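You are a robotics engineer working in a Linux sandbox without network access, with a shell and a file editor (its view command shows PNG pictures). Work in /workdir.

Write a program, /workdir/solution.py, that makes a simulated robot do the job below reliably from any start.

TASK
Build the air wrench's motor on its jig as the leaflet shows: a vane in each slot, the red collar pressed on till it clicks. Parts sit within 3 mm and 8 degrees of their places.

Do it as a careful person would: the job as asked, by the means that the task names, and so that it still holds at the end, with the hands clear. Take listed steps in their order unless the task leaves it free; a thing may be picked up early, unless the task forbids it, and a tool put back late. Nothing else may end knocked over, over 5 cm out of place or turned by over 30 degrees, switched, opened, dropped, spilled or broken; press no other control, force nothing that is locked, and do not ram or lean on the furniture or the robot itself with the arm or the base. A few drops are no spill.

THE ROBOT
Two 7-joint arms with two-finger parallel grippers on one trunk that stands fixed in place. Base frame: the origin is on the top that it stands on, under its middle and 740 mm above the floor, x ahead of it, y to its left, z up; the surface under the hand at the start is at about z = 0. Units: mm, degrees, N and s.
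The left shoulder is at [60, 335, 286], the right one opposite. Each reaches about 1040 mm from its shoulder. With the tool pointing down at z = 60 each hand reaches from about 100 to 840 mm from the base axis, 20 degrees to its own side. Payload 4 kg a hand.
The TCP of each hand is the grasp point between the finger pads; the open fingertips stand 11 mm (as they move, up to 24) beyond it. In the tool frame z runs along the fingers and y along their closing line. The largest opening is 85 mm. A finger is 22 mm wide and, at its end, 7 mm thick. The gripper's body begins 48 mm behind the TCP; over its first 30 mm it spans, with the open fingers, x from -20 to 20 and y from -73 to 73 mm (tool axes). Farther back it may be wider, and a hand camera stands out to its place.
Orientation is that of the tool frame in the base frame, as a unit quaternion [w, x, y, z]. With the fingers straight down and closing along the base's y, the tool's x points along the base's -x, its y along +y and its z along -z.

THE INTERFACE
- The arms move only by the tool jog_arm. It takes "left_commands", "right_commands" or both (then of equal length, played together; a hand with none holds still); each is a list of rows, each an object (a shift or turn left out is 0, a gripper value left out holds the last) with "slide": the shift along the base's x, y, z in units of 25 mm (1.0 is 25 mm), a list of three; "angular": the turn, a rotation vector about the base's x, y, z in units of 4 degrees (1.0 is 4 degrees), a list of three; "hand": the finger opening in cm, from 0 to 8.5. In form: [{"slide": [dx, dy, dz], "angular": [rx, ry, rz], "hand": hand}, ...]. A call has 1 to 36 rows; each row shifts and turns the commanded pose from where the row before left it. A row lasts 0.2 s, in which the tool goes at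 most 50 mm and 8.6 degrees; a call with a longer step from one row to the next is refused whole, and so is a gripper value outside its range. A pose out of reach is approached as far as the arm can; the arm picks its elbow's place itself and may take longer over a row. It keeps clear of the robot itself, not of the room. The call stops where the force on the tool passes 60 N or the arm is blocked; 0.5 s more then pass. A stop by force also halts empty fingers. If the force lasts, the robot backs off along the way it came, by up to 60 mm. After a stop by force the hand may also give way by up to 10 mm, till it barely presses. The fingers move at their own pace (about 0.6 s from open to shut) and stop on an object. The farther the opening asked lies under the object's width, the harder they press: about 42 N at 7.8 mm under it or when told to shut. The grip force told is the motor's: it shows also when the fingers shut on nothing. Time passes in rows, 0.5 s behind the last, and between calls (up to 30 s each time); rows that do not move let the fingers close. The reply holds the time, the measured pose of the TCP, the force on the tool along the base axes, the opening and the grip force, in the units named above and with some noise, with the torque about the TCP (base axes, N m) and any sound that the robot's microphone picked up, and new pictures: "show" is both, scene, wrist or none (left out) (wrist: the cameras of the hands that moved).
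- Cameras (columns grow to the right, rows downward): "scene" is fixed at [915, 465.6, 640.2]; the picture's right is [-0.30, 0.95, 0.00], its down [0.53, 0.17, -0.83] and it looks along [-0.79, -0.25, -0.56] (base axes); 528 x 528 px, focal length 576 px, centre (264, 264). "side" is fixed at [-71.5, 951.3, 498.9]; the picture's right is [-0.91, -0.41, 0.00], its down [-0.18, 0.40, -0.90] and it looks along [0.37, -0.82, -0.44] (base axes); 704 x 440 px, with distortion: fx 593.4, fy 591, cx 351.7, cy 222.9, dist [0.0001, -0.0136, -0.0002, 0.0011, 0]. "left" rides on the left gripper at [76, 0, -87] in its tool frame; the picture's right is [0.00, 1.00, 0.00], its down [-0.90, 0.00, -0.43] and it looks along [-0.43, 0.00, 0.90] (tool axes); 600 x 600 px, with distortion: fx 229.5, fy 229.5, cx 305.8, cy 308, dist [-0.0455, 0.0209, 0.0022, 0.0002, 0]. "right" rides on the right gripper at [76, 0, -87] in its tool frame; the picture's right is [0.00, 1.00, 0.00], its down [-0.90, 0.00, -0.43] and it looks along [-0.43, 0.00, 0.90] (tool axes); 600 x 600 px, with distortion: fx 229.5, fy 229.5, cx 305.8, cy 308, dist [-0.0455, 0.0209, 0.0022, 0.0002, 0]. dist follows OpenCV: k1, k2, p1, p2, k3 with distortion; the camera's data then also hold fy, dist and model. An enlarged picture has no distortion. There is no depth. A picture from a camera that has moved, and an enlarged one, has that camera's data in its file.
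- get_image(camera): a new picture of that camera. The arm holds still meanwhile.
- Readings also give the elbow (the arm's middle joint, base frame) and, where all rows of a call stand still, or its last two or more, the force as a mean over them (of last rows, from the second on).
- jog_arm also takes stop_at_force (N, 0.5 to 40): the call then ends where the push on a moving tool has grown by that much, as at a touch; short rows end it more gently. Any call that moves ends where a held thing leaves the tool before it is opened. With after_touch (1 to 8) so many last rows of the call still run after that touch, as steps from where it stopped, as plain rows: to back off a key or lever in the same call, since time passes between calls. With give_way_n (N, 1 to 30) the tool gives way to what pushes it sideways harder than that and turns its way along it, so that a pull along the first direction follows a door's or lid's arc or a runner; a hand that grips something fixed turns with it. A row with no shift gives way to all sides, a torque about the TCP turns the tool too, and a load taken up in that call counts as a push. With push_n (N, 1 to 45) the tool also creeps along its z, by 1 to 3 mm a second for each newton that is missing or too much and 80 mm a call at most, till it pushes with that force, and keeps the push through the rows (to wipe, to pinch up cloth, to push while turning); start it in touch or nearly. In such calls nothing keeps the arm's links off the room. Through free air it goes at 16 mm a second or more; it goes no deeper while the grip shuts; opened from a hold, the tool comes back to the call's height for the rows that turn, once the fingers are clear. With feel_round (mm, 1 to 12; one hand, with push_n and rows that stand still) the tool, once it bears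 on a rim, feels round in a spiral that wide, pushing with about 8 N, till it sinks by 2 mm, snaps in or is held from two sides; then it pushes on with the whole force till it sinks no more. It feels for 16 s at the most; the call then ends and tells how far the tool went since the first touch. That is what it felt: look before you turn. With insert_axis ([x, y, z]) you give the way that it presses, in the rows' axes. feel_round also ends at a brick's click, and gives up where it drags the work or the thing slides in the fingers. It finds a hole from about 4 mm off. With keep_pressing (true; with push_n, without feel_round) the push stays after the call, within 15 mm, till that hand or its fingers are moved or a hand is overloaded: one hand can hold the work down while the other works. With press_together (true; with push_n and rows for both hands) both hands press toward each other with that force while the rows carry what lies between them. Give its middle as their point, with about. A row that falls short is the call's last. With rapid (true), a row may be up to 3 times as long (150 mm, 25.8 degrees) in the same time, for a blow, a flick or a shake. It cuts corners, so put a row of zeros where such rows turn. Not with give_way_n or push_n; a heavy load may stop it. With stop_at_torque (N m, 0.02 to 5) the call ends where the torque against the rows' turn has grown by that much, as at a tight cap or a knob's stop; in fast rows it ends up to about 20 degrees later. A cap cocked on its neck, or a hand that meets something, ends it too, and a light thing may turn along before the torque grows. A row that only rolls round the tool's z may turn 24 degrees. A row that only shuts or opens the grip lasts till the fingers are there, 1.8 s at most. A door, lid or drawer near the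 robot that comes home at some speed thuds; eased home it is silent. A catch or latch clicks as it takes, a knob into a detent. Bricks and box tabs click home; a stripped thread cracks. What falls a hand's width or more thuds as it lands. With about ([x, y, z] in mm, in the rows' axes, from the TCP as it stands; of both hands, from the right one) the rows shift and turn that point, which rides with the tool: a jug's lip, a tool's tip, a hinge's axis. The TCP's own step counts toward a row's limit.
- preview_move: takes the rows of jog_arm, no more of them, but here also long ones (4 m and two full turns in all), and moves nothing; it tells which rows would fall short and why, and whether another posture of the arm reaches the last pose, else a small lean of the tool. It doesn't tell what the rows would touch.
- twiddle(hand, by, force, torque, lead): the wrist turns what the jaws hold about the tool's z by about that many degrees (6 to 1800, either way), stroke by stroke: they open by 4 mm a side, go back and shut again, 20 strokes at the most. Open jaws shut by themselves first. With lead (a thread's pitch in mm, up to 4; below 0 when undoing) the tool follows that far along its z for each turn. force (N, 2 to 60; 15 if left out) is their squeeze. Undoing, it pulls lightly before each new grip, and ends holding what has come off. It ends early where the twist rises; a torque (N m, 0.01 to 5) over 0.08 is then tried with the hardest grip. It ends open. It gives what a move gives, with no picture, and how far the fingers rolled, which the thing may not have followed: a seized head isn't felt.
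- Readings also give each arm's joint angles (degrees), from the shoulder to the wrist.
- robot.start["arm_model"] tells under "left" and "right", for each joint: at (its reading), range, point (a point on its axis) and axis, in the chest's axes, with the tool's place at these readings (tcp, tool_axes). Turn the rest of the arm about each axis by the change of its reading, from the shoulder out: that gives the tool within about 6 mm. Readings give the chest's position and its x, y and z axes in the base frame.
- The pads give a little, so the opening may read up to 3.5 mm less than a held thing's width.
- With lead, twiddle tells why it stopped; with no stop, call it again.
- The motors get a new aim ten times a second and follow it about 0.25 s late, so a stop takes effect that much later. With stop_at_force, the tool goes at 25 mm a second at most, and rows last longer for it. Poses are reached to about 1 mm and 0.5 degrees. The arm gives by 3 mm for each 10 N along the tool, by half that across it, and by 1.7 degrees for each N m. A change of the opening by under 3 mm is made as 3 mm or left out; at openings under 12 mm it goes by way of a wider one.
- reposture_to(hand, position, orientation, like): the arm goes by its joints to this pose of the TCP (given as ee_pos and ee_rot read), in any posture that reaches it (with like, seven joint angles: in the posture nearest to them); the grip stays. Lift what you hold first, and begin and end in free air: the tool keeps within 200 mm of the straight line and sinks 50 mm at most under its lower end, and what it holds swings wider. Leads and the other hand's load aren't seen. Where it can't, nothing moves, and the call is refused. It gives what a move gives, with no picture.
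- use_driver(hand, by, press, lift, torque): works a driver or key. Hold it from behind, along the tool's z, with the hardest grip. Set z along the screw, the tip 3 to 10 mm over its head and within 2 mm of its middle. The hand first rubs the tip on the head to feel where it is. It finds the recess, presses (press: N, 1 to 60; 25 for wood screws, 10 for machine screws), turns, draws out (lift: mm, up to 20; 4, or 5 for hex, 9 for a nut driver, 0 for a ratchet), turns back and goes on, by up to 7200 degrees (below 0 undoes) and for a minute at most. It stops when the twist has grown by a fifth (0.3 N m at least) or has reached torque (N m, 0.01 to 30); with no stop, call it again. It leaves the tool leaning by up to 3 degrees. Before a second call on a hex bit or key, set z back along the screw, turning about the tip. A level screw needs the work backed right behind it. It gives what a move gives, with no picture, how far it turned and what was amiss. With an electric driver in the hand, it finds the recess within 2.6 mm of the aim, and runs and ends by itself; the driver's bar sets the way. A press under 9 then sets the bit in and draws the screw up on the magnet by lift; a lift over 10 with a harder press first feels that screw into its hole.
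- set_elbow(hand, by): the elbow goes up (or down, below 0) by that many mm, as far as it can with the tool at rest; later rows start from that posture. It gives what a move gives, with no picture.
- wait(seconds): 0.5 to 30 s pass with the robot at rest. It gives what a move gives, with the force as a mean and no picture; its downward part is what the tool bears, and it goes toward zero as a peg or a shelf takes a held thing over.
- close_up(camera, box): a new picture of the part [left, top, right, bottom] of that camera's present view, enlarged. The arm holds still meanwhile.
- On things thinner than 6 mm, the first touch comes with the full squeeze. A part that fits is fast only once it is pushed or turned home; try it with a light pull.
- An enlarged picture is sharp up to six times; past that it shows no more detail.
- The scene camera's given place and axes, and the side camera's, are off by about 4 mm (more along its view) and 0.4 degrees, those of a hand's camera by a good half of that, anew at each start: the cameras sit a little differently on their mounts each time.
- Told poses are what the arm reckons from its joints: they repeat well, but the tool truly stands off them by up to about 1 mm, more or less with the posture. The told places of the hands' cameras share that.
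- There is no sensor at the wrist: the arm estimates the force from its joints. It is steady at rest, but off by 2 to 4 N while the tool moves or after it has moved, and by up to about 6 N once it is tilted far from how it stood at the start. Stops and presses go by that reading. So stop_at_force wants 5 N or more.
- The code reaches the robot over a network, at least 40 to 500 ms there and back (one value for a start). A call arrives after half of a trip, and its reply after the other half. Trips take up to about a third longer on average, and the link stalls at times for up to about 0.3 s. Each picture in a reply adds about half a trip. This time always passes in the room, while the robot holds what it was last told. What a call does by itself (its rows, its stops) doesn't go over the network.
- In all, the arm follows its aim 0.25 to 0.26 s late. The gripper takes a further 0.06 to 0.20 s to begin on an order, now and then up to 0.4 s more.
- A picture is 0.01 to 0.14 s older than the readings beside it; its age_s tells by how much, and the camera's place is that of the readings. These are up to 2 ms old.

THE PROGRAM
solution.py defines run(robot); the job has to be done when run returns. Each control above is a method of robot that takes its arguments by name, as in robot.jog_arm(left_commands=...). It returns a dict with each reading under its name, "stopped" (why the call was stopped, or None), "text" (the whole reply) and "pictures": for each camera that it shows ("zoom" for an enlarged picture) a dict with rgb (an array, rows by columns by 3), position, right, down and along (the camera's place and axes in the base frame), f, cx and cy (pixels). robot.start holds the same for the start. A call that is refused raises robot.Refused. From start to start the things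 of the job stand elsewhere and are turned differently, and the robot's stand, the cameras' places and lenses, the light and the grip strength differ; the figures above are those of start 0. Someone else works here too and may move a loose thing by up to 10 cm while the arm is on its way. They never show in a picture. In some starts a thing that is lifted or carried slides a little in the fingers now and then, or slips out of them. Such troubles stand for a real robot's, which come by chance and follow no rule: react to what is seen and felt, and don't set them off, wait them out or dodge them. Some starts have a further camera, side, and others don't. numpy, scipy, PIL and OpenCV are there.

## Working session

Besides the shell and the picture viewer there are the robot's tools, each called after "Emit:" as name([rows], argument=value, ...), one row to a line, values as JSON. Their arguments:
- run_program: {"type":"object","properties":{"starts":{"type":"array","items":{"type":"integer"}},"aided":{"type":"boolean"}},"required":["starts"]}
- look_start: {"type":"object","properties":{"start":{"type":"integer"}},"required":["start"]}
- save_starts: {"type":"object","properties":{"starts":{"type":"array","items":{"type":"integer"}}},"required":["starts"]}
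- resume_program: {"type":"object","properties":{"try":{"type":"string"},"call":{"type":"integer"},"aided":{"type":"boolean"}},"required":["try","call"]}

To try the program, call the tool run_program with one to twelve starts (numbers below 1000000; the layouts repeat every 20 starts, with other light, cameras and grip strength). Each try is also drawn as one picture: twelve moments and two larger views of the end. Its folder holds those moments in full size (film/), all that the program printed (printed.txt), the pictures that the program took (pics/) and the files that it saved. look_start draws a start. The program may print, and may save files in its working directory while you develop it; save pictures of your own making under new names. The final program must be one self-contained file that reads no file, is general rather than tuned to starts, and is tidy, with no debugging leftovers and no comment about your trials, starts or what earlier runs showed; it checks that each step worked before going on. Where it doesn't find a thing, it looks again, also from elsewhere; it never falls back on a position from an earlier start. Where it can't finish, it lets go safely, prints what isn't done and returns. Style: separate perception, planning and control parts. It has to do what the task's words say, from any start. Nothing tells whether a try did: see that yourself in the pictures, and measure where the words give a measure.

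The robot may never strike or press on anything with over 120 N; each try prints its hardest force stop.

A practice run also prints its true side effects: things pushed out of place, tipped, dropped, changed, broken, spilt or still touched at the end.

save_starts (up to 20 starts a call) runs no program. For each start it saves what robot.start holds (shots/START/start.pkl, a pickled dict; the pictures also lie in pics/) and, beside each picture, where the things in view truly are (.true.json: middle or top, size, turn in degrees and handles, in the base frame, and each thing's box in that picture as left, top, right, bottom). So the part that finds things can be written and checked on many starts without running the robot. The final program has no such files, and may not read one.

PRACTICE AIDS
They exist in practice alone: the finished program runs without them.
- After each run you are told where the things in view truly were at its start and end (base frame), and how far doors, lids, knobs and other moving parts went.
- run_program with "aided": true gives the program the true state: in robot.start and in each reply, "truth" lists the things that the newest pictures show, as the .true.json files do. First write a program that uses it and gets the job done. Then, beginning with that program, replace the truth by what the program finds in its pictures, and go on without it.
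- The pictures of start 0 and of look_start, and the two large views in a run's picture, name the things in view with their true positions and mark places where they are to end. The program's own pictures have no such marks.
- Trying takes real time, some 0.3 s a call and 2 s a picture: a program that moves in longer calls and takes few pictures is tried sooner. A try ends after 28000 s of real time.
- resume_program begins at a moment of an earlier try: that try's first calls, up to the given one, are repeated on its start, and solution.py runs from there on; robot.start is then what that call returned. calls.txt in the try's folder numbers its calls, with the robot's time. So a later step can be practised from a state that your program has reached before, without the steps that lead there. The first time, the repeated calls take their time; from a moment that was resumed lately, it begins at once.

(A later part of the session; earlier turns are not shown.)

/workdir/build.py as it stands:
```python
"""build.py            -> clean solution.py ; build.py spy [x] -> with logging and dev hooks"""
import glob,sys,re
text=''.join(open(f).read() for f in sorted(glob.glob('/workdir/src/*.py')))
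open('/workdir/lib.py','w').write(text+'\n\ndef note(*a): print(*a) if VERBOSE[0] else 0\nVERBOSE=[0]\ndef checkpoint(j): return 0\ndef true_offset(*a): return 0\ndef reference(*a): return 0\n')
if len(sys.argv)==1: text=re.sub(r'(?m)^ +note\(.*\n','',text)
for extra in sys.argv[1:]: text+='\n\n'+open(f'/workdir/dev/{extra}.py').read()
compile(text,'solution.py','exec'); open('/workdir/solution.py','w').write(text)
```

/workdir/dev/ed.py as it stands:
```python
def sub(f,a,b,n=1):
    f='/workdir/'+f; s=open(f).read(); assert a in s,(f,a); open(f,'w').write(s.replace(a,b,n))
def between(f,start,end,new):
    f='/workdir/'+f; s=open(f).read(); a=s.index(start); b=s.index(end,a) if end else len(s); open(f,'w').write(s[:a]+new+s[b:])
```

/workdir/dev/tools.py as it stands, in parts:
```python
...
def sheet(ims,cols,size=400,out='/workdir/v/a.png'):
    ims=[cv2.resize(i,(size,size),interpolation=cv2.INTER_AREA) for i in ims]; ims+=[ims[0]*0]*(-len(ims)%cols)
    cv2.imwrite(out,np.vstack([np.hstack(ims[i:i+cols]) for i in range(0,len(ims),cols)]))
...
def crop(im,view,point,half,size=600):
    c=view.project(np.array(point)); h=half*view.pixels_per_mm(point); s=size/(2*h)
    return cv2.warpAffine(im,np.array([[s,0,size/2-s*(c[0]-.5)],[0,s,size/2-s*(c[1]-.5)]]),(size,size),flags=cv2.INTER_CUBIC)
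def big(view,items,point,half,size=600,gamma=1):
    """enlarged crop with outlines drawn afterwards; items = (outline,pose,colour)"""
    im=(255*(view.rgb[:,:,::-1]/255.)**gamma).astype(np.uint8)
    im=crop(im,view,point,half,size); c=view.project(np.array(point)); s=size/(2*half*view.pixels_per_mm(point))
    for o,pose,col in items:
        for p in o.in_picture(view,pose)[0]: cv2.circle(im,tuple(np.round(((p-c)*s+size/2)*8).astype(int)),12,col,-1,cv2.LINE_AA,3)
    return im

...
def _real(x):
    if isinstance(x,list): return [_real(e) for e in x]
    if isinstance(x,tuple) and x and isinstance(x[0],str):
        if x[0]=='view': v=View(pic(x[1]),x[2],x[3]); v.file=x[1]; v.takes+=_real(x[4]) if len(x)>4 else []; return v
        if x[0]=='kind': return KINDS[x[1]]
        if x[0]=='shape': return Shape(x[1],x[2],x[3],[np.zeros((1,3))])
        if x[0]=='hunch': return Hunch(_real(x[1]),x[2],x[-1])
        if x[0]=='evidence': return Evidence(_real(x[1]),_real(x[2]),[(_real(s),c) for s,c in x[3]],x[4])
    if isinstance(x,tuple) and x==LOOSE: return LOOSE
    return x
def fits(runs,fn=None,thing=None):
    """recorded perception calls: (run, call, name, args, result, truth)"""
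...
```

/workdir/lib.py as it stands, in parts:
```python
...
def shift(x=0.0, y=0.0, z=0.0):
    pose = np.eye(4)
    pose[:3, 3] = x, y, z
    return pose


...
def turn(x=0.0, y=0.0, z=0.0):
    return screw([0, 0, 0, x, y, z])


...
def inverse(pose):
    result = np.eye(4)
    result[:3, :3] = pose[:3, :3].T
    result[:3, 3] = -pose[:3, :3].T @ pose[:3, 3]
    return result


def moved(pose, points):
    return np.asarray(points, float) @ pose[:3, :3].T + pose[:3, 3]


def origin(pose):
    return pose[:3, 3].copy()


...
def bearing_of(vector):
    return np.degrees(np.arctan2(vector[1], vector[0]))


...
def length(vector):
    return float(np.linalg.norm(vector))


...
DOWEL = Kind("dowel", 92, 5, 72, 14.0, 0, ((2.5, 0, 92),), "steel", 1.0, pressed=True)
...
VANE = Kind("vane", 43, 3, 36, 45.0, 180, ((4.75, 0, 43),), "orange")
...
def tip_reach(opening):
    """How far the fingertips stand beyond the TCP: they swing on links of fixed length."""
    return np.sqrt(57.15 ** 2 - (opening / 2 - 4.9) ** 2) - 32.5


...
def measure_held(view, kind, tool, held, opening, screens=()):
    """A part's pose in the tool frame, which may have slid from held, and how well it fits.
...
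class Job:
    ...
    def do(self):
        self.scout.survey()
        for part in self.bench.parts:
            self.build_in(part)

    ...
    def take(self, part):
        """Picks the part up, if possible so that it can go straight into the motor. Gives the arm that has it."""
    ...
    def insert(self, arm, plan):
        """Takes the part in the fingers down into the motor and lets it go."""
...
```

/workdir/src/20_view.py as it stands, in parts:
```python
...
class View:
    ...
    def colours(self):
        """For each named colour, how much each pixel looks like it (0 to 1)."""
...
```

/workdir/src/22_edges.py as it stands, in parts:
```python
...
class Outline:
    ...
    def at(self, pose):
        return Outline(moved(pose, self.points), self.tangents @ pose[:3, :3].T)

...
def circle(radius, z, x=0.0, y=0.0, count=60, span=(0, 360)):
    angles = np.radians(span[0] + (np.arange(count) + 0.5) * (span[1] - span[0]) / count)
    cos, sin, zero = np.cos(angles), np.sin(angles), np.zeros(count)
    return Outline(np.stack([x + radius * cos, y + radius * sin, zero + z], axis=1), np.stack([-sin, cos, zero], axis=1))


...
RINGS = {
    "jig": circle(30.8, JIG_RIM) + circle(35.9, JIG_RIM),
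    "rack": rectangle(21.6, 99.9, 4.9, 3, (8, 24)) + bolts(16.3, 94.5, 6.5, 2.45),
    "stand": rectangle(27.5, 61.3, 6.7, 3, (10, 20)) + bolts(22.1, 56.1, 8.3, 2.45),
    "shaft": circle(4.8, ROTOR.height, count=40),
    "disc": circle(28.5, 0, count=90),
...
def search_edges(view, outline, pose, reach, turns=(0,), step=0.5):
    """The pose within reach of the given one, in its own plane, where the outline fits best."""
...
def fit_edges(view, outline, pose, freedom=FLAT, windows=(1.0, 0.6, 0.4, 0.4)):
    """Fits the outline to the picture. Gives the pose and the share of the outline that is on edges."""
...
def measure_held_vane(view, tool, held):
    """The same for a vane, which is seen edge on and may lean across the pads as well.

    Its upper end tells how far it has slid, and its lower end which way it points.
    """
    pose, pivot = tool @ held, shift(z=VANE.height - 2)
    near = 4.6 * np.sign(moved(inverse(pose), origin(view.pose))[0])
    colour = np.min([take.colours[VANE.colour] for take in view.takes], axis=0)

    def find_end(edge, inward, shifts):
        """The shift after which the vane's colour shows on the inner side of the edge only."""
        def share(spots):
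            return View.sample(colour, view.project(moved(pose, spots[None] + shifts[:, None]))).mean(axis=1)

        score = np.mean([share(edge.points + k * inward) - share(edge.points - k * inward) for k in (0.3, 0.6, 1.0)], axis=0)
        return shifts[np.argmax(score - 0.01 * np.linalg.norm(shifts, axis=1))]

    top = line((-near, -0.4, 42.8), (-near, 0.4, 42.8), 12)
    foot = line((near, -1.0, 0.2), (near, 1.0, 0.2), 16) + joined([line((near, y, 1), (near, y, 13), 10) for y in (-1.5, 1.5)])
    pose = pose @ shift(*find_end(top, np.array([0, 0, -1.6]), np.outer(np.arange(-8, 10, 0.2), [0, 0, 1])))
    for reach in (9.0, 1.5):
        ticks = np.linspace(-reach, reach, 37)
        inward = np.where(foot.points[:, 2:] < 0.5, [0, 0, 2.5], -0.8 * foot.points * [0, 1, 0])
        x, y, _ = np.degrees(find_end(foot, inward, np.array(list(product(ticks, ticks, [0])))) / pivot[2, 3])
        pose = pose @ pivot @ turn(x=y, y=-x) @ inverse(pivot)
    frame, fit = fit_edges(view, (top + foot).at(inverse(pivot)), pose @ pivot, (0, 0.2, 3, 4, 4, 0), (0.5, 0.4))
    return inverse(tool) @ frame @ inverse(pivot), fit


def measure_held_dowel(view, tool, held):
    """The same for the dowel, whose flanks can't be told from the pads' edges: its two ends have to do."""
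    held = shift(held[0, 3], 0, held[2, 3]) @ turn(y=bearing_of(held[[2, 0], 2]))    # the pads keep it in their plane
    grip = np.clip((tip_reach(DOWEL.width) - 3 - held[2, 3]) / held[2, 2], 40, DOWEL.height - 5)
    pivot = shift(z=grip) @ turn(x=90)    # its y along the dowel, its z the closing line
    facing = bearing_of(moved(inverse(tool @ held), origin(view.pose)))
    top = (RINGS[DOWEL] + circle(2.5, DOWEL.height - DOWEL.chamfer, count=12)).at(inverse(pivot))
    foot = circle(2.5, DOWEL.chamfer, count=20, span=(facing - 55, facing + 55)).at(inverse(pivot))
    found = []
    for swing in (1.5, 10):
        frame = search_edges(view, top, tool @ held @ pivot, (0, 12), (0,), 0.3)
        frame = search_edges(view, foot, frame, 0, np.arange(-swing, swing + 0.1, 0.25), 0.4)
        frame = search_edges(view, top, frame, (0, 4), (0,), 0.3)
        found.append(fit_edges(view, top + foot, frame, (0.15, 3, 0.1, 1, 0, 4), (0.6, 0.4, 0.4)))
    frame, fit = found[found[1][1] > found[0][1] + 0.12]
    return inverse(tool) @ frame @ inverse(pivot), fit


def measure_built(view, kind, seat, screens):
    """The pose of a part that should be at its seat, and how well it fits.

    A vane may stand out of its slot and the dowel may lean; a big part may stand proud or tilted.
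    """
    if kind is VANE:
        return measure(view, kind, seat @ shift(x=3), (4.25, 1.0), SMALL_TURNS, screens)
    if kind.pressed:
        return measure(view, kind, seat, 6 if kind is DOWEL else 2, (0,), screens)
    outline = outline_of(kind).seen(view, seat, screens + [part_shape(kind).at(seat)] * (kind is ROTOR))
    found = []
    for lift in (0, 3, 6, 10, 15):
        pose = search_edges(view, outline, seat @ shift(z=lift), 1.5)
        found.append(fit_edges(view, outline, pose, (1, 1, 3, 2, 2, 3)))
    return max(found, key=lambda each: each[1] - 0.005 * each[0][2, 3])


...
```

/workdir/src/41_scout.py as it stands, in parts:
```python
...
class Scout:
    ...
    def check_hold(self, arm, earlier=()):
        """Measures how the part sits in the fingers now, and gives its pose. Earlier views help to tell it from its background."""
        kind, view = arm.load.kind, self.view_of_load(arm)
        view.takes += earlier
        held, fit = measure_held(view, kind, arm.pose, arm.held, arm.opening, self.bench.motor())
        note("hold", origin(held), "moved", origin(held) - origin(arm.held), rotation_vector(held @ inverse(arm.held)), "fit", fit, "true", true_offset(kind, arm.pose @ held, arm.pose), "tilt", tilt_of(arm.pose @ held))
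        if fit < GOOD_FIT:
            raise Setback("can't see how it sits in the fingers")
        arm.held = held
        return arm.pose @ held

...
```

```bash
cd /workdir && python3 - <<'E'
import re
p='src/22_edges.py'; s=open(p).read()
a=s.index('def measure_held_dowel'); b=s.index('def measure_built')
s=s[:a]+'''def measure_held_dowel(view, tool, held):
    """The same for the dowel, whose flanks can't be told from the pads' edges: its two ends have to do."""
    held = shift(held[0, 3], 0, held[2, 3]) @ turn(y=bearing_of(held[[2, 0], 2]))    # the pads keep it in their plane
    pivot = shift(z=np.clip((tip_reach(DOWEL.width) - 3 - held[2, 3]) / held[2, 2], 40, DOWEL.height - 5))
    swinging, sliding = pivot @ turn(x=90), pivot @ turn(y=90)    # the planes in which the two ends are looked for
    facing = bearing_of(moved(inverse(tool @ held), origin(view.pose)))
    top = RINGS[DOWEL] + circle(2.5, DOWEL.height - 1.2, count=8, span=(facing - 40, facing + 40))
    foot = circle(2.5, DOWEL.chamfer, count=20, span=(facing - 55, facing + 55))

    def search(end, pose, plane, reach, turns=(0,)):
        return search_edges(view, end.at(inverse(plane)), pose @ plane, reach, turns, 0.3) @ inverse(plane)

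    slid, found = search(top, tool @ held, sliding, (12, 0.9)), []
    for swing in (1.5, 10):
        pose = search(top, search(foot, slid, swinging, 0, np.arange(-swing, swing + 0.1, 0.25)), sliding, (4, 0))
        found.append(fit_edges(view, (top + foot).at(inverse(swinging)), pose @ swinging, (0.15, 3, 0.1, 1, 0, 4), (0.6, 0.4, 0.4)))
    frame, fit = found[found[1][1] > found[0][1] + 0.12]
    return inverse(tool) @ frame @ inverse(swinging), fit


'''+s[b:]
open(p,'w').write(s)
E
python3 build.py spy; cat > dev/hold_stats.py <<'E'
import re,glob,sys,numpy as np
from collections import defaultdict
D=defaultdict(list)
for g in sys.argv[1:]:
  for f in sorted(glob.glob(f'/workdir/runs/{g}*/log.txt')):
    kind=None
    for l in open(f):
        if l.startswith('== '): kind=l.split()[1]
        m=re.match(r'hold .*moved \[(.*?)\].* fit ([\d.]+) true \(\[(.*?)\], (\d+)\)',l)
        if m:
            t=[float(x) for x in m[3].split(',')]; D[kind].append((*t,float(m[2])))
            if max(abs(t[0]),abs(t[1]))>1.6 or abs(t[2])>2.0: print(f.split('/')[-2],kind,'moved',m[1],'fit',m[2],'true',t)
for k,v in D.items():
    v=np.array(v); print(k,len(v),'mean',v[:,:3].mean(0).round(2),'sd',v[:,:3].std(0).round(2),'fit',np.percentile(v[:,3],[0,2,10,50]).round(2))
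E
python3 dev/hold_stats.py 066 068 070 071 076 077 | grep -v "start176"
```

```text
066_start158 vane moved -0.58  0.01 -0.69 fit 1.0 true [-1.9, -0.2, 1.0]
066_start158 vane moved -0.56  0.25 -0.02 fit 1.0 true [-1.8, 0.4, -0.2]
070_start156 vane moved -2.    0.59  3.52 fit 0.75 true [0.5, -0.2, -3.7]
071_start149 vane moved -3.81  0.31  7.67 fit 0.75 true [1.3, -0.0, -8.8]
077_start167 dowel moved -1.64  0.53  3.53 fit 0.71 true [0.3, -0.0, -3.3]
077_start167 dowel moved 0.31 0.7  4.1  fit 0.79 true [-1.0, 0.1, -2.5]
077_start169 vane moved -3.72 -0.25  7.17 fit 0.75 true [2.1, 0.4, -7.8]
077_start169 bearing moved  0.22 -0.51 -1.01 fit 0.84 true [-1.8, 0.6, 1.0]
dowel 41 mean [-0.18  0.11 -0.35] sd [0.51 0.47 0.79] fit [0.66 0.7  0.84 0.92]
bronze 112 mean [-0.13 -0.02 -0.48] sd [0.47 0.38 0.55] fit [0.67 0.73 0.77 0.9 ]
rotor 36 mean [ 0.04 -0.01 -0.15] sd [0.43 0.48 0.49] fit [0.81 0.82 0.84 0.92]
cylinder 152 mean [ 0.12 -0.02 -1.04] sd [0.56 0.49 0.42] fit [0.7  0.78 0.84 0.93]
vane 213 mean [-0.16 -0.01 -0.34] sd [0.58 0.43 0.96] fit [0.75 0.98 1.   1.  ]
alloy 140 mean [-0.18 -0.02 -0.25] sd [0.5  0.45 0.46] fit [0.85 0.86 0.91 0.98]
bearing 34 mean [-0.25  0.01 -0.24] sd [0.56 0.45 0.55] fit [0.84 0.85 0.91 0.94]
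collar 34 mean [-0.13 -0.04 -0.17] sd [0.5  0.55 0.53] fit [0.65 0.83 0.92 0.96]
```

```bash
cd /workdir && cat > /tmp/t.py <<'E'
import sys; sys.path.insert(0,'/workdir/dev')
from tools import *
ims=[]
for run in ('070_start156','071_start149','077_start169'):
  for k,(r,n,name,args,res,tr) in enumerate(fits(run,'measure_held','vane')):
    if res[1]>0.8: continue
    view,kind,tool,held=args[:4]
    h,f=measure_held(*args); print(r,n,origin(held),len(view.takes))
    o=RINGS[VANE]
    items=[(o,tool@held,(255,128,0)),(o,tool@h,(0,255,0))]
    v2=view.takes[1]; v2.pose=view.pose
    c=moved(tool@held,[0,0,41])
    col=np.min([take.colours[VANE.colour] for take in view.takes], axis=0)
    ims+= [big(view,items,c,12,300,0.7), big(view,[],c,12,300,0.7), big(v2,[],c,12,300,0.7), crop(np.dstack([(255*np.clip(col,0,1)).astype(np.uint8)]*3),view,c,12,300)]
sheet(ims,4,300)
E
python3 /tmp/t.py; sed -n 1,121p src/20_view.py
```

```text
070_start156 281 [ 7.36  0.   59.7 ] 2
071_start149 292 [ 7.49  0.   60.13] 2
077_start169 271 [ 8.68  0.   60.48] 2


# ======================================================================================
# Perception: pictures
# ======================================================================================

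class View:
    """One picture, with its camera's pose and lens."""

    def __init__(self, picture, correction, mat=None):
        self.rgb = np.asarray(picture["rgb"])
        self.open = np.ones(self.rgb.shape[:2], np.float32)    # 0 where the hand hides the room
        left, _, right = np.linalg.svd(np.column_stack([picture[k] for k in ("right", "down", "along")]))
        self.told = shift(*picture["position"])
        self.told[:3, :3] = left @ right
        self.pose = self.told @ correction
        self.focal = np.array([picture["f"], picture.get("fy", picture["f"])])
        self.centre = np.array([picture["cx"], picture["cy"]])
        self.lens = picture.get("dist")
        self.mat = self._mat_colour() if mat is None else mat
        self.takes = [self]    # of a held part there may be more, with other backgrounds: only what all show counts

    def _mat_colour(self):
        """The colour of the bench's teal mat, against which all others are judged."""
        pixels = self.rgb[::3, ::3].reshape(-1, 3).astype(float)
        teal = (pixels[:, 1] > 1.15 * pixels[:, 0]) & (pixels[:, 1] > 60) & (pixels[:, 2] < 1.25 * pixels[:, 1])
        if teal.sum() < 50:
            return np.array([125.0, 175.0, 175.0])
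        pixels = pixels[teal]
        return np.median(pixels[pixels[:, 1] >= np.percentile(pixels[:, 1], 30)], axis=0)

    def _distorted(self, flat):
        if self.lens is None:
            return flat
        k1, k2, p1, p2, k3 = self.lens
        x, y = np.clip(flat[..., 0], -3, 3), np.clip(flat[..., 1], -3, 3)
        r2 = x * x + y * y
        scale = 1 + r2 * (k1 + r2 * (k2 + r2 * k3))
        return np.stack([x * scale + 2 * p1 * x * y + p2 * (r2 + 2 * x * x),
                         y * scale + 2 * p2 * x * y + p1 * (r2 + 2 * y * y)], axis=-1)

    def project(self, points, pose=None):
        pose = self.pose if pose is None else pose
        local = (np.asarray(points, float) - pose[:3, 3]) @ pose[:3, :3]
        return self._distorted(local[..., :2] / np.maximum(local[..., 2:], 1e-3)) * self.focal + self.centre

    def rays(self, pixels):
        """The unit vectors from the camera through these pixels."""
        flat = seen = (pixels - self.centre) / self.focal
        for _ in range(5):
            flat = flat + seen - self._distorted(flat)
        rays = np.column_stack([flat, np.ones(len(flat))]) @ self.pose[:3, :3].T
        return rays / np.linalg.norm(rays, axis=1, keepdims=True)

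    def shows(self, pixels, margin=2):
        rows, columns = self.rgb.shape[:2]
        return np.all((pixels > margin) & (pixels < [columns - margin, rows - margin]), axis=-1)

    def hide(self, solids):
        """Marks as hidden what lies behind these convex solids, each given by points."""
        for points in solids:
            points = points[(points - origin(self.pose)) @ self.pose[:3, 2] > 10]
            if len(points) > 2:
                corners = np.clip(self.project(points), -3000, 3000).astype(np.int32)
                cv2.fillConvexPoly(self.open, cv2.convexHull(corners), 0.0)

    def without(self, shape):
        """The same view with this shape painted out, so that it can't be mistaken for something else."""
        self.hide(shape.outlines)
        self.rgb = cv2.inpaint(np.ascontiguousarray(self.rgb, np.uint8), cv2.dilate(np.uint8(self.open == 0), np.ones((9, 9))), 3, cv2.INPAINT_TELEA)
        return self

    def pixels_per_mm(self, point):
        return self.focal[0] / max(1.0, (np.asarray(point) - origin(self.pose)) @ self.pose[:3, 2])

    @staticmethod
    def sample(image, pixels):
        """The image's values at pixel positions of any shape."""
        flat = np.clip(pixels.reshape(-1, 2) - 0.5, -9, 9000).astype(np.float32)
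        padded = np.resize(flat, (len(flat) // 512 + 1, 512, 2))
        values = cv2.remap(image, padded, None, cv2.INTER_LINEAR, borderMode=cv2.BORDER_REPLICATE)
        return values.reshape(-1, *image.shape[2:])[:len(flat)].reshape(*pixels.shape[:-1], *image.shape[2:])

    @cached_property
    def tones(self):
        """The picture for finding edges: smoothed, with its dark range stretched."""
        return cv2.GaussianBlur(np.sqrt(self.rgb / self.mat).astype(np.float32), (0, 0), 0.8)

    @cached_property
    def grain(self):
        """At each pixel, the steepest slope of the tones that the camera's grain alone may give."""
        rgb = self.rgb.astype(np.float32)
        scatter = np.median(abs(rgb - cv2.GaussianBlur(rgb, (0, 0), 1.5))[::3, ::3]) / self.mat.mean()
        return np.float32(np.maximum(0.9 * scatter / (cv2.blur(self.tones.mean(axis=2), (7, 7)) + 0.01), 0.005))

    @cached_property
    def colours(self):
        """For each named colour, how much each pixel looks like it (0 to 1)."""
        ratio = np.log(cv2.GaussianBlur(self.rgb.astype(np.float32), (0, 0), 0.6) / self.mat + 0.03)
        light = ratio[..., 1]
        red, blue = ratio[..., 0] - light, ratio[..., 2] - light

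        def ramp(value, zero, one):
            return np.clip((value - zero) / (one - zero), 0, 1).astype(np.float32)

        grey = ramp(red, 0.09, 0.17) * ramp(red, 0.55, 0.42) * ramp(abs(blue - 0.03), 0.2, 0.12)
        bright, bluish = grey * ramp(light, -0.15, 0.1), ramp(blue, 0.13, 0.3)
        dark = ramp(light, -0.3, -0.5) * ramp(red, 0.55, 0.42) * np.maximum(grey, ramp(light, -0.7, -1.0))
        return {
            "mat": ramp(abs(red), 0.15, 0.08) * ramp(abs(blue), 0.09, 0.04) * ramp(light, -1.0, -0.6),
            "grey": grey, "bright": bright, "dark": dark, "blue": bluish,
            "steel": np.maximum(grey, bluish),
            "dull": np.maximum(grey - bright, dark),
            "slate": grey * ramp(light, -0.05, -0.2) * ramp(blue, 0.01, 0.04),
            "paper": ramp(red, 0.12, 0.2) * ramp(red, 0.55, 0.45) * ramp(blue, 0.0, -0.025) * ramp(blue, -0.25, -0.15)
                     * ramp(light, -0.6, -0.3),
            "orange": ramp(red, 0.3, 0.5) * ramp(blue, -0.15, -0.35),
            "bronze": ramp(blue, -0.15, -0.35),    # orange, or olive where it mirrors the mat
            "red": ramp(red, 0.55, 0.85) * ramp(blue, -0.28, -0.14),
            "any": np.ones_like(grey),
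        }
```

View /workdir/v/a.png

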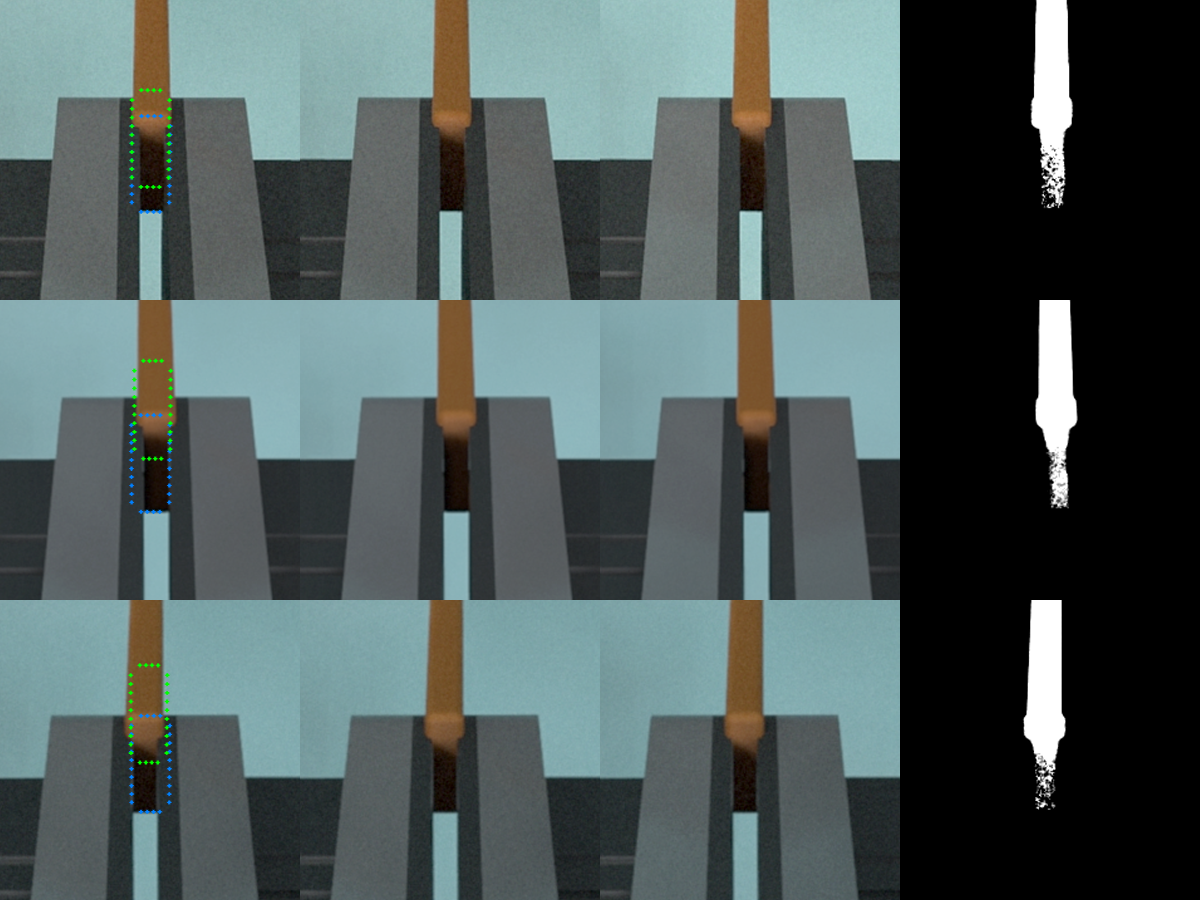

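```bash
cd /workdir && python3 - <<'E'
import sys; sys.path.insert(0,'dev')
from ed import *
sub('src/22_edges.py','''    colour = np.min([take.colours[VANE.colour] for take in view.takes], axis=0)
''','''    # In the shade between the pads its colour shows in specks only.
    colour = np.min([cv2.morphologyEx(take.colours[VANE.colour], cv2.MORPH_CLOSE, np.ones((9, 9))) for take in view.takes], axis=0)
''')
E
python3 build.py spy; cat > /tmp/t.py <<'E'
import sys; sys.path.insert(0,'/workdir/dev')
from tools import *
N=0
for run in ('05','06','07'):
  for k,(r,n,name,args,res,tr) in enumerate(fits(run,'measure_held','vane')):
    h,f=measure_held(*args); N+=1
    d=origin(h)-origin(res[0])
    if length(d)>0.5 or f<0.9: print(r,n,origin(h)-origin(args[3]),d,round(f,2),round(res[1],2))
print(N)
E
time python3 /tmp/t.py
```

```text
bash: 24748 Killed                     python3 /tmp/t.py

real	3m28.923s
user	0m13.318s
sys	1m4.916s
```

```bash
cd /workdir && grep -n "takes" src/*.py dev/spy.py dev/tools.py | cut -c1-170 && python3 - <<'E'
import sys; sys.path.insert(0,'dev')
from ed import *
sub('src/20_view.py','''        self.takes = [self]    # of a held part there may be more, with other backgrounds: only what all show counts
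''','''        self.earlier = []

    @property
    def takes(self):
        """Of a held part there may be earlier views with other backgrounds: only what all show counts."""
        return [self, *self.earlier]
''')
sub('src/41_scout.py','view.takes += earlier','view.earlier = earlier')
sub('dev/tools.py','v.takes+=_real','v.earlier=_real')
E
python3 build.py spy; free -m; time python3 /tmp/t.py
```

```text
src/20_view.py:21:        self.takes = [self]    # of a held part there may be more, with other backgrounds: only what all show counts
src/22_edges.py:121:    profiles = [sum(View.sample(take.tones, spots + k * sideways[:, None]) for k in (-2, -1, 0, 1, 2)) / 5 for take in view.takes]
src/22_edges.py:133:    gx, gy = (np.array([cv2.Sobel(take.tones, cv2.CV_32F, *order) / 8 for take in view.takes]) for order in ((1, 0), (0, 1)))
src/22_edges.py:279:    colour = np.min([cv2.morphologyEx(take.colours[VANE.colour], cv2.MORPH_CLOSE, np.ones((9, 9))) for take in view.takes], axis=0)
src/31_plans.py:105:            # A leaning hand takes a flat part with the low corners of its fingers.
src/31_plans.py:368:        # Once it is in, the vane takes the rotor round to where the leaflet has it. Where the bore leaves room,
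src/41_scout.py:218:        view.takes += earlier
dev/spy.py:86:    if isinstance(x, View): return ("view", *x.source, [("view", *t.source) for t in x.takes[1:]])
dev/tools.py:62:        if x[0]=='view': v=View(pic(x[1]),x[2],x[3]); v.file=x[1]; v.takes+=_real(x[4]) if len(x)>4 else []; return v
               total        used        free      shared  buff/cache   available
Mem:            3984         266        3811          13          62        3718
Swap:              0           0           0
055_start6 250 [-0.35  0.02 -1.18] [ 0.93  0.01 -1.99] 1.0 0.75
056_start19 219 [-0.29 -0.21  0.55] [ 2.42 -0.03 -5.03] 1.0 0.75
070_start156 281 [-0.36  0.54  0.03] [ 1.63 -0.06 -3.49] 1.0 0.75
071_start149 292 [-0.24  0.3  -0.05] [ 3.56 -0.   -7.72] 1.0 0.75
077_start169 271 [-0.36 -0.26 -0.13] [ 3.36 -0.01 -7.3 ] 1.0 0.75
372
real	1m12.661s
user	1m3.467s
sys	0m6.339s
```

```bash
cd /workdir; for g in 066 068 070 071 076 077; do grep -H "SETBACK" runs/${g}_*/log.txt | grep -v "slipped\|isn't where it was\|start176" | sed 's#runs/##; s#/log.txt:SETBACK##'; done | sort | uniq -c; cat > dev/fit_stats.py <<'E'
import re,glob,sys,numpy as np
from collections import defaultdict
D=defaultdict(list)
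for g in sys.argv[1:]:
  for f in sorted(glob.glob(f'/workdir/runs/{g}*/log.txt')):
    kind='survey'; r=f.split('/')[-2]
    for l in open(f):
        if l.startswith('== '): kind=l.split()[1]
        m=re.match(r'(confirm|mark \w+|seat|cal) .*?(?:fit )?([\d.]+)(?: colours ([\d.]+))?\s*$',l)
        if m: D[kind,m[1]].append((float(m[2]),float(m[3] or 1),r))
for k,v in sorted(D.items()):
    v.sort(); print(k,len(v),[(a,r[-3:]) for a,b,r in v[:4]],'med',v[len(v)//2][0],'col',sorted(b for a,b,r in v if a>.5)[:3])
E
python3 dev/fit_stats.py 066 068 070 071 076 077
```

```text
      1 066_start142 it stands proud
      4 066_start143 the right arm has no way there
      1 068_start152 it didn't go in
     20 068_start155 there is no way to take it
      1 070_start144 it didn't go in
      1 070_start144 the right arm has no way there
      1 070_start159 it didn't go in
      1 071_start149 it didn't go in
      1 071_start163 it didn't go in
      1 071_start178 it is turned another way
      1 076_start162 it didn't go in
      2 077_start167 it isn't in the motor
      1 077_start173 the right arm didn't get through: out of reach
('alloy', 'confirm') 41 [(0.77, '157'), (0.82, '166'), (0.82, '152'), (0.83, '157')] med 0.92 col [0.0, 0.08, 0.15]
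('alloy', 'mark dowel') 35 [(1.0, '140'), (1.0, '142'), (1.0, '143'), (1.0, '147')] med 1.0 col [1.0, 1.0, 1.0]
('alloy', 'mark shaft') 35 [(1.0, '140'), (1.0, '142'), (1.0, '143'), (1.0, '147')] med 1.0 col [1.0, 1.0, 1.0]
('alloy', 'seat') 35 [(0.91, '173'), (0.94, '157'), (0.94, '168'), (0.96, '172')] med 0.99 col [0.33, 0.45, 0.51]
('bearing', 'confirm') 35 [(0.5, '158'), (0.72, '169'), (0.75, '148'), (0.93, '168')] med 0.98 col [0.98, 0.98, 0.99]
('bearing', 'mark shaft') 68 [(0.82, '157'), (0.83, '149'), (0.86, '141'), (0.86, '171')] med 1.0 col [1.0, 1.0, 1.0]
('bearing', 'seat') 34 [(0.94, '172'), (0.96, '154'), (0.96, '143'), (0.97, '152')] med 0.98 col [0.85, 0.86, 0.86]
('bronze', 'confirm') 42 [(0.61, '148'), (0.64, '168'), (0.73, '151'), (0.77, '169')] med 0.92 col [0.55, 0.84, 0.92]
('bronze', 'mark dowel') 36 [(1.0, '140'), (1.0, '142'), (1.0, '143'), (1.0, '147')] med 1.0 col [1.0, 1.0, 1.0]
('bronze', 'mark jig') 36 [(0.76, '144'), (0.83, '147'), (0.84, '140'), (0.86, '167')] med 0.94 col [1.0, 1.0, 1.0]
('bronze', 'seat') 35 [(0.94, '140'), (0.98, '152'), (0.98, '155'), (0.98, '160')] med 0.99 col [0.08, 0.42, 0.57]
('collar', 'confirm') 38 [(0.06, '152'), (0.06, '165'), (0.1, '143'), (0.4, '171')] med 0.98 col [0.99, 0.99, 1.0]
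('collar', 'mark shaft') 68 [(0.69, '153'), (0.73, '154'), (0.78, '156'), (0.82, '178')] med 1.0 col [1.0, 1.0, 1.0]
('collar', 'seat') 34 [(0.8, '172'), (0.86, '163'), (0.87, '152'), (0.88, '146')] med 0.96 col [0.94, 0.95, 0.95]
('cylinder', 'confirm') 41 [(0.05, '149'), (0.06, '163'), (0.1, '155'), (0.16, '160')] med 0.95 col [0.46, 0.84, 0.98]
('cylinder', 'mark dowel') 36 [(1.0, '140'), (1.0, '142'), (1.0, '143'), (1.0, '147')] med 1.0 col [1.0, 1.0, 1.0]
('cylinder', 'mark plate') 36 [(0.89, '152'), (0.91, '160'), (0.93, '172'), (0.94, '140')] med 0.99 col [1.0, 1.0, 1.0]
('cylinder', 'mark rotor') 36 [(0.95, '144'), (0.96, '140'), (0.98, '143'), (0.98, '157')] med 1.0 col [1.0, 1.0, 1.0]
('cylinder', 'seat') 35 [(0.91, '170'), (0.95, '168'), (0.95, '148'), (0.95, '157')] med 0.97 col [0.82, 0.89, 0.91]
('dowel', 'confirm') 36 [(0.89, '143'), (0.92, '152'), (0.96, '164'), (0.96, '173')] med 1.0 col [1.0, 1.0, 1.0]
('dowel', 'mark jig') 38 [(0.73, '167'), (0.88, '141'), (0.89, '158'), (0.9, '142')] med 0.97 col [1.0, 1.0, 1.0]
('dowel', 'seat') 35 [(0.98, '148'), (1.0, '140'), (1.0, '142'), (1.0, '143')] med 1.0 col [1.0, 1.0, 1.0]
('rotor', 'confirm') 38 [(0.29, '162'), (0.61, '142'), (0.83, '150'), (0.86, '170')] med 0.97 col [0.66, 0.67, 0.67]
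('rotor', 'mark plate') 36 [(0.71, '172'), (0.74, '142'), (0.85, '152'), (0.98, '159')] med 1.0 col [1.0, 1.0, 1.0]
('rotor', 'seat') 36 [(0.9, '142'), (0.96, '154'), (0.98, '172'), (0.99, '153')] med 1.0 col [0.67, 0.69, 0.69]
('survey', 'cal') 288 [(0.82, '169'), (0.83, '167'), (0.84, '151'), (0.84, '170')] med 0.97 col [1.0, 1.0, 1.0]
('vane', 'confirm') 219 [(0.86, '148'), (0.89, '148'), (0.91, '168'), (0.92, '171')] med 1.0 col [0.89, 0.92, 0.96]
('vane', 'mark rotor') 238 [(0.68, '157'), (0.69, '178'), (0.72, '159'), (0.73, '159')] med 0.96 col [1.0, 1.0, 1.0]
('vane', 'mark shaft') 1 [(0.95, '147')] med 0.95 col [1.0]
('vane', 'seat') 225 [(0.4, '143'), (0.4, '154'), (0.41, '163'), (0.5, '156')] med 1.0 col [0.0, 0.25, 0.25]
```

```bash
cd /workdir && for r in 068_start152 070_start144 070_start159 071_start163 076_start162; do echo "#### $r"; awk '/^== /{buf=""} {buf=buf "\n" $0} /SETBACK it didn.t go in/{print buf; exit}' runs/$r/log.txt | grep -v "close_up\|^ref\|set_elbow" | sed 's/ q \[.*\]//; s/{.stop_at_force.: \([0-9]*\).0}/S\1/' | tail -12 | cut -c1-170; done; grep -H "^confirm.*colours 0.0[0-9]\?$\|^seat.*fit 0.[7-9].* colours 0.0[0-9]\?$" runs/0{66,68,70,71,76,77}_*/log.txt | cut -c1-170
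```

```text
#### 068_start152
  #288 t433.8 r n4   [539.5, -290.8, 81.0] F [-1.1, 0.1, -0.9] g 28.8 w 2.9  
  #290 t438.2 r n16   [314.9, -142.8, 198.5] F [-1.7, 0.7, 0.3] g 28.9 w 2.9  
  #292 t440.1 r n5   [315.0, -143.3, 182.4] F [-2.8, -0.4, 1.1] g 29.3 w 2.9  
hold [-7.85  0.85 60.16] moved [-0.36  0.85 -0.45] [-1.21 -0.5  -0.01] fit 1.0 true ([-0.6, -0.2, 0.8], 1) tilt 1.5
mark rotor [0.93 0.03 0.  ] 0.55 fit 0.79
  #295 t442.9 r n6   [302.1, -190.5, 182.7] F [-1.8, 0.3, -0.5] g 28.9 w 2.9  
  #296 t444.8 r n6 S7  [302.5, -191.3, 173.9] F [-1.7, 0.1, 1.0] g 29.0 w 2.9  
  #297 t447.4 r n10 S7  [302.8, -190.9, 150.3] F [-1.5, 0.7, 0.2] g 28.8 w 2.9  
  #298 t448.8 r n5 S7  [302.7, -190.7, 149.2] F [-2.2, 0.2, 1.1] g 29.4 w 2.9 stopped in row 3 (right hand): TOUCH 
  #299 t450.2 r n4   [302.6, -190.6, 152.7] F [-0.2, 0.5, -0.1] g 29.0 w 2.9  
  #300 t451.9 r n5   [302.4, -190.7, 182.2] F [0.0, 0.5, -0.4] g 28.8 w 2.9  
SETBACK it didn't go in
#### 070_start144
  #121 t167.4 r n8   [197.3, 130.0, 160.6] F [-0.8, -1.1, -3.4] g 34.7 w 57.6  
  #124 t170.6 r n5   [197.9, 129.5, 143.7] F [-0.7, 0.0, -3.5] g 34.5 w 57.6  
hold [-8.08 -0.25 26.22] moved [ 0.09 -0.25 -0.49] [0.16 0.49 0.45] fit 0.9 true ([-0.2, -0.5, -0.3], 0) tilt 0.4
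mark jig [ 0.17 -0.16  0.  ] -0.02 fit 0.76
mark dowel [ 1.11 -5.57  0.  ] 0.0 fit 1.0
  #128 t172.9 r n5   [195.8, 106.4, 144.1] F [0.1, -0.1, -4.4] g 35.0 w 57.6  
  #129 t174.7 r n6 S7  [195.2, 105.5, 136.2] F [0.4, -1.5, -3.2] g 34.3 w 57.6  
  #130 t176.2 r n5 S7  [195.0, 105.8, 130.9] F [-0.5, 0.9, 2.6] g 34.3 w 57.6  
hold [-5.99 -0.37 27.57] moved [ 2.09 -0.12  1.35] [ 2.29 15.61 -1.36] fit 0.96 true ([-0.0, -0.4, -0.9], 16) tilt 15.68
  #132 t179.5 r n9   [200.2, 99.3, 132.9] F [-1.7, -0.3, 0.1] g 34.1 w 57.6  
  #133 t180.9 r n4   [199.6, 99.1, 150.3] F [0.7, -1.7, -2.6] g 34.2 w 57.6  
SETBACK it didn't go in
#### 070_start159
  #253 t381.4 l n4   [199.4, -147.6, 88.3] F [0.1, -1.1, -1.6] g 34.1 w 2.8  
  #255 t384.6 l n12   [262.6, 20.4, 198.3] F [0.2, -2.2, -2.5] g 33.8 w 2.8  
  #257 t386.4 l n5   [262.5, 20.2, 182.0] F [1.5, -1.8, -1.6] g 33.1 w 2.8  
hold [-7.86 -0.42 61.1 ] moved [-0.08 -0.42  0.61] [ 0.52 -0.12 -0.  ] fit 1.0 true ([-0.6, -0.3, -0.6], 0) tilt 0.38
mark rotor [-0.69  0.28  0.  ] 1.2 fit 0.73
  #260 t388.5 l n5   [226.9, -0.4, 182.0] F [-0.6, -1.3, -1.4] g 33.7 w 2.8  
  #261 t390.3 l n6 S7  [227.2, -0.4, 174.2] F [-0.8, -1.8, -0.8] g 33.9 w 2.8  
  #262 t392.6 l n9 S7  [226.8, -0.2, 151.9] F [-0.5, -1.9, 0.4] g 33.6 w 2.8  
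  #263 t394.3 l n5 S7  [226.8, -0.5, 149.0] F [-0.3, -1.9, 0.3] g 33.8 w 2.8 stopped in row 5 (left hand): TOUCH 
  #264 t395.7 l n4   [226.9, -0.2, 151.2] F [-0.4, -2.1, -0.4] g 33.4 w 2.8  
  #265 t397.3 l n5   [226.5, -0.1, 183.5] F [-0.8, -1.3, -1.2] g 33.9 w 2.8  
SETBACK it didn't go in
#### 071_start163
  #66 t108.0 r n4   [314.8, 159.8, 125.2] F [0.2, 0.4, -1.4] g 30.8 w 4.8  
  #68 t111.4 r n10   [232.3, 31.2, 155.5] F [1.0, 0.7, -1.6] g 30.9 w 4.8  
  #70 t113.8 r n5   [232.9, 30.7, 139.5] F [-0.5, 0.1, 0.4] g 30.3 w 4.8  
hold [ 0.39  0.14 96.31] moved [-0.38  0.14 -0.39] [-0.  -0.3 -0. ] fit 0.89 true ([-0.7, -0.4, 0.2], 0) tilt 0.34
mark jig [-0.05 -0.23  0.  ] -0.01 fit 0.99
  #73 t117.3 r n5   [266.9, 11.1, 139.5] F [0.8, -0.2, -1.4] g 30.6 w 4.8  
  #74 t119.4 r n6 S7  [267.5, 11.1, 131.3] F [0.5, 0.9, -2.0] g 31.1 w 4.8  
  #75 t121.3 r n5 S7  [267.4, 10.9, 128.0] F [-0.6, 1.0, -1.8] g 30.9 w 4.8  
  #76 t122.9 r n5 S7  [267.7, 11.7, 126.4] F [-0.1, 1.7, -1.7] g 30.4 w 4.8 stopped in row 4 (right hand): TOUCH 
  #77 t124.5 r n4   [267.7, 10.8, 129.3] F [0.7, 2.4, -1.9] g 30.9 w 4.8  
  #78 t127.4 r n10   [267.8, 11.0, 219.2] F [0.5, 0.6, -1.3] g 31.1 w 4.8  
SETBACK it didn't go in
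#### 076_start162
  #493 t944.4 l n4   [249.7, -58.5, 89.1] F [0.1, -0.7, -1.5] g 31.0 w 2.8  
  #495 t949.3 l n16   [295.4, 180.8, 198.9] F [-1.1, -2.1, 1.2] g 30.9 w 2.8  
  #497 t952.0 l n5   [295.1, 180.8, 182.4] F [0.5, 1.2, 0.2] g 30.6 w 2.8  
hold [-7.8   0.21 60.37] moved [-0.18  0.21 -0.13] [-0.27 -0.26 -0.  ] fit 0.97 true ([-0.5, 0.1, -0.5], 1) tilt 0.28
mark rotor [0.16 0.13 0.  ] -1.27 fit 0.97
  #500 t955.8 l n5   [295.1, 140.8, 182.5] F [-3.3, 2.0, -0.4] g 31.3 w 2.8  
  #501 t957.9 l n6 S7  [295.5, 140.2, 175.2] F [-1.8, -0.4, 0.8] g 30.8 w 2.8  
  #502 t960.9 l n10 S7  [295.2, 141.0, 150.8] F [-0.9, -1.4, 1.4] g 30.7 w 2.8  
  #503 t962.3 l n5 S7  [295.6, 140.6, 149.1] F [-1.3, -0.3, 1.3] g 30.2 w 2.8 stopped in row 3 (left hand): TOUCH 
  #504 t964.1 l n4   [295.7, 140.8, 152.0] F [-1.6, 0.3, 1.1] g 30.7 w 2.8  
  #505 t966.0 l n5   [295.7, 140.3, 182.4] F [-0.2, 0.7, 0.4] g 30.6 w 2.8  
SETBACK it didn't go in
runs/066_start143/log.txt:confirm [  33.26 -207.71    0.  ] 0.0 was [  33.62 -213.87    0.  ] 0.0 fit 0.1 colours 0.0
runs/068_start152/log.txt:confirm [ 295.09 -381.75    0.  ] 0.0 was [ 299.83 -376.36    0.  ] 0.0 fit 0.06 colours 0.0
runs/068_start155/log.txt:confirm [225.67 199.61  47.  ] -54.13 was [225.75 205.99   0.  ] -234.13 fit 0.1 colours 0.03
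runs/070_start157/log.txt:confirm [103.97  13.58   0.  ] -257.93 was [104.91  14.     0.  ] -257.51 fit 0.83 colours 0.0
runs/070_start157/log.txt:confirm [103.98  13.82   0.  ] -257.94 was [103.86  13.34   0.  ] -257.64 fit 0.77 colours 0.08
runs/071_start149/log.txt:confirm [136.7  191.41  47.  ] -82.47 was [141.1  195.23   0.  ] -262.47 fit 0.05 colours 0.0
runs/071_start163/log.txt:confirm [217.39 361.86  47.  ] 40.18 was [216.71 354.42   0.  ] -139.82 fit 0.06 colours 0.0
runs/071_start172/log.txt:seat [-0.34 -0.8   0.  ] [0.  0.  0.8] fit 0.73 colours 0.0
runs/076_start165/log.txt:confirm [ 267.06 -118.8     0.  ] 0.0 was [ 273.23 -110.31    0.  ] 0.0 fit 0.06 colours 0.0
```

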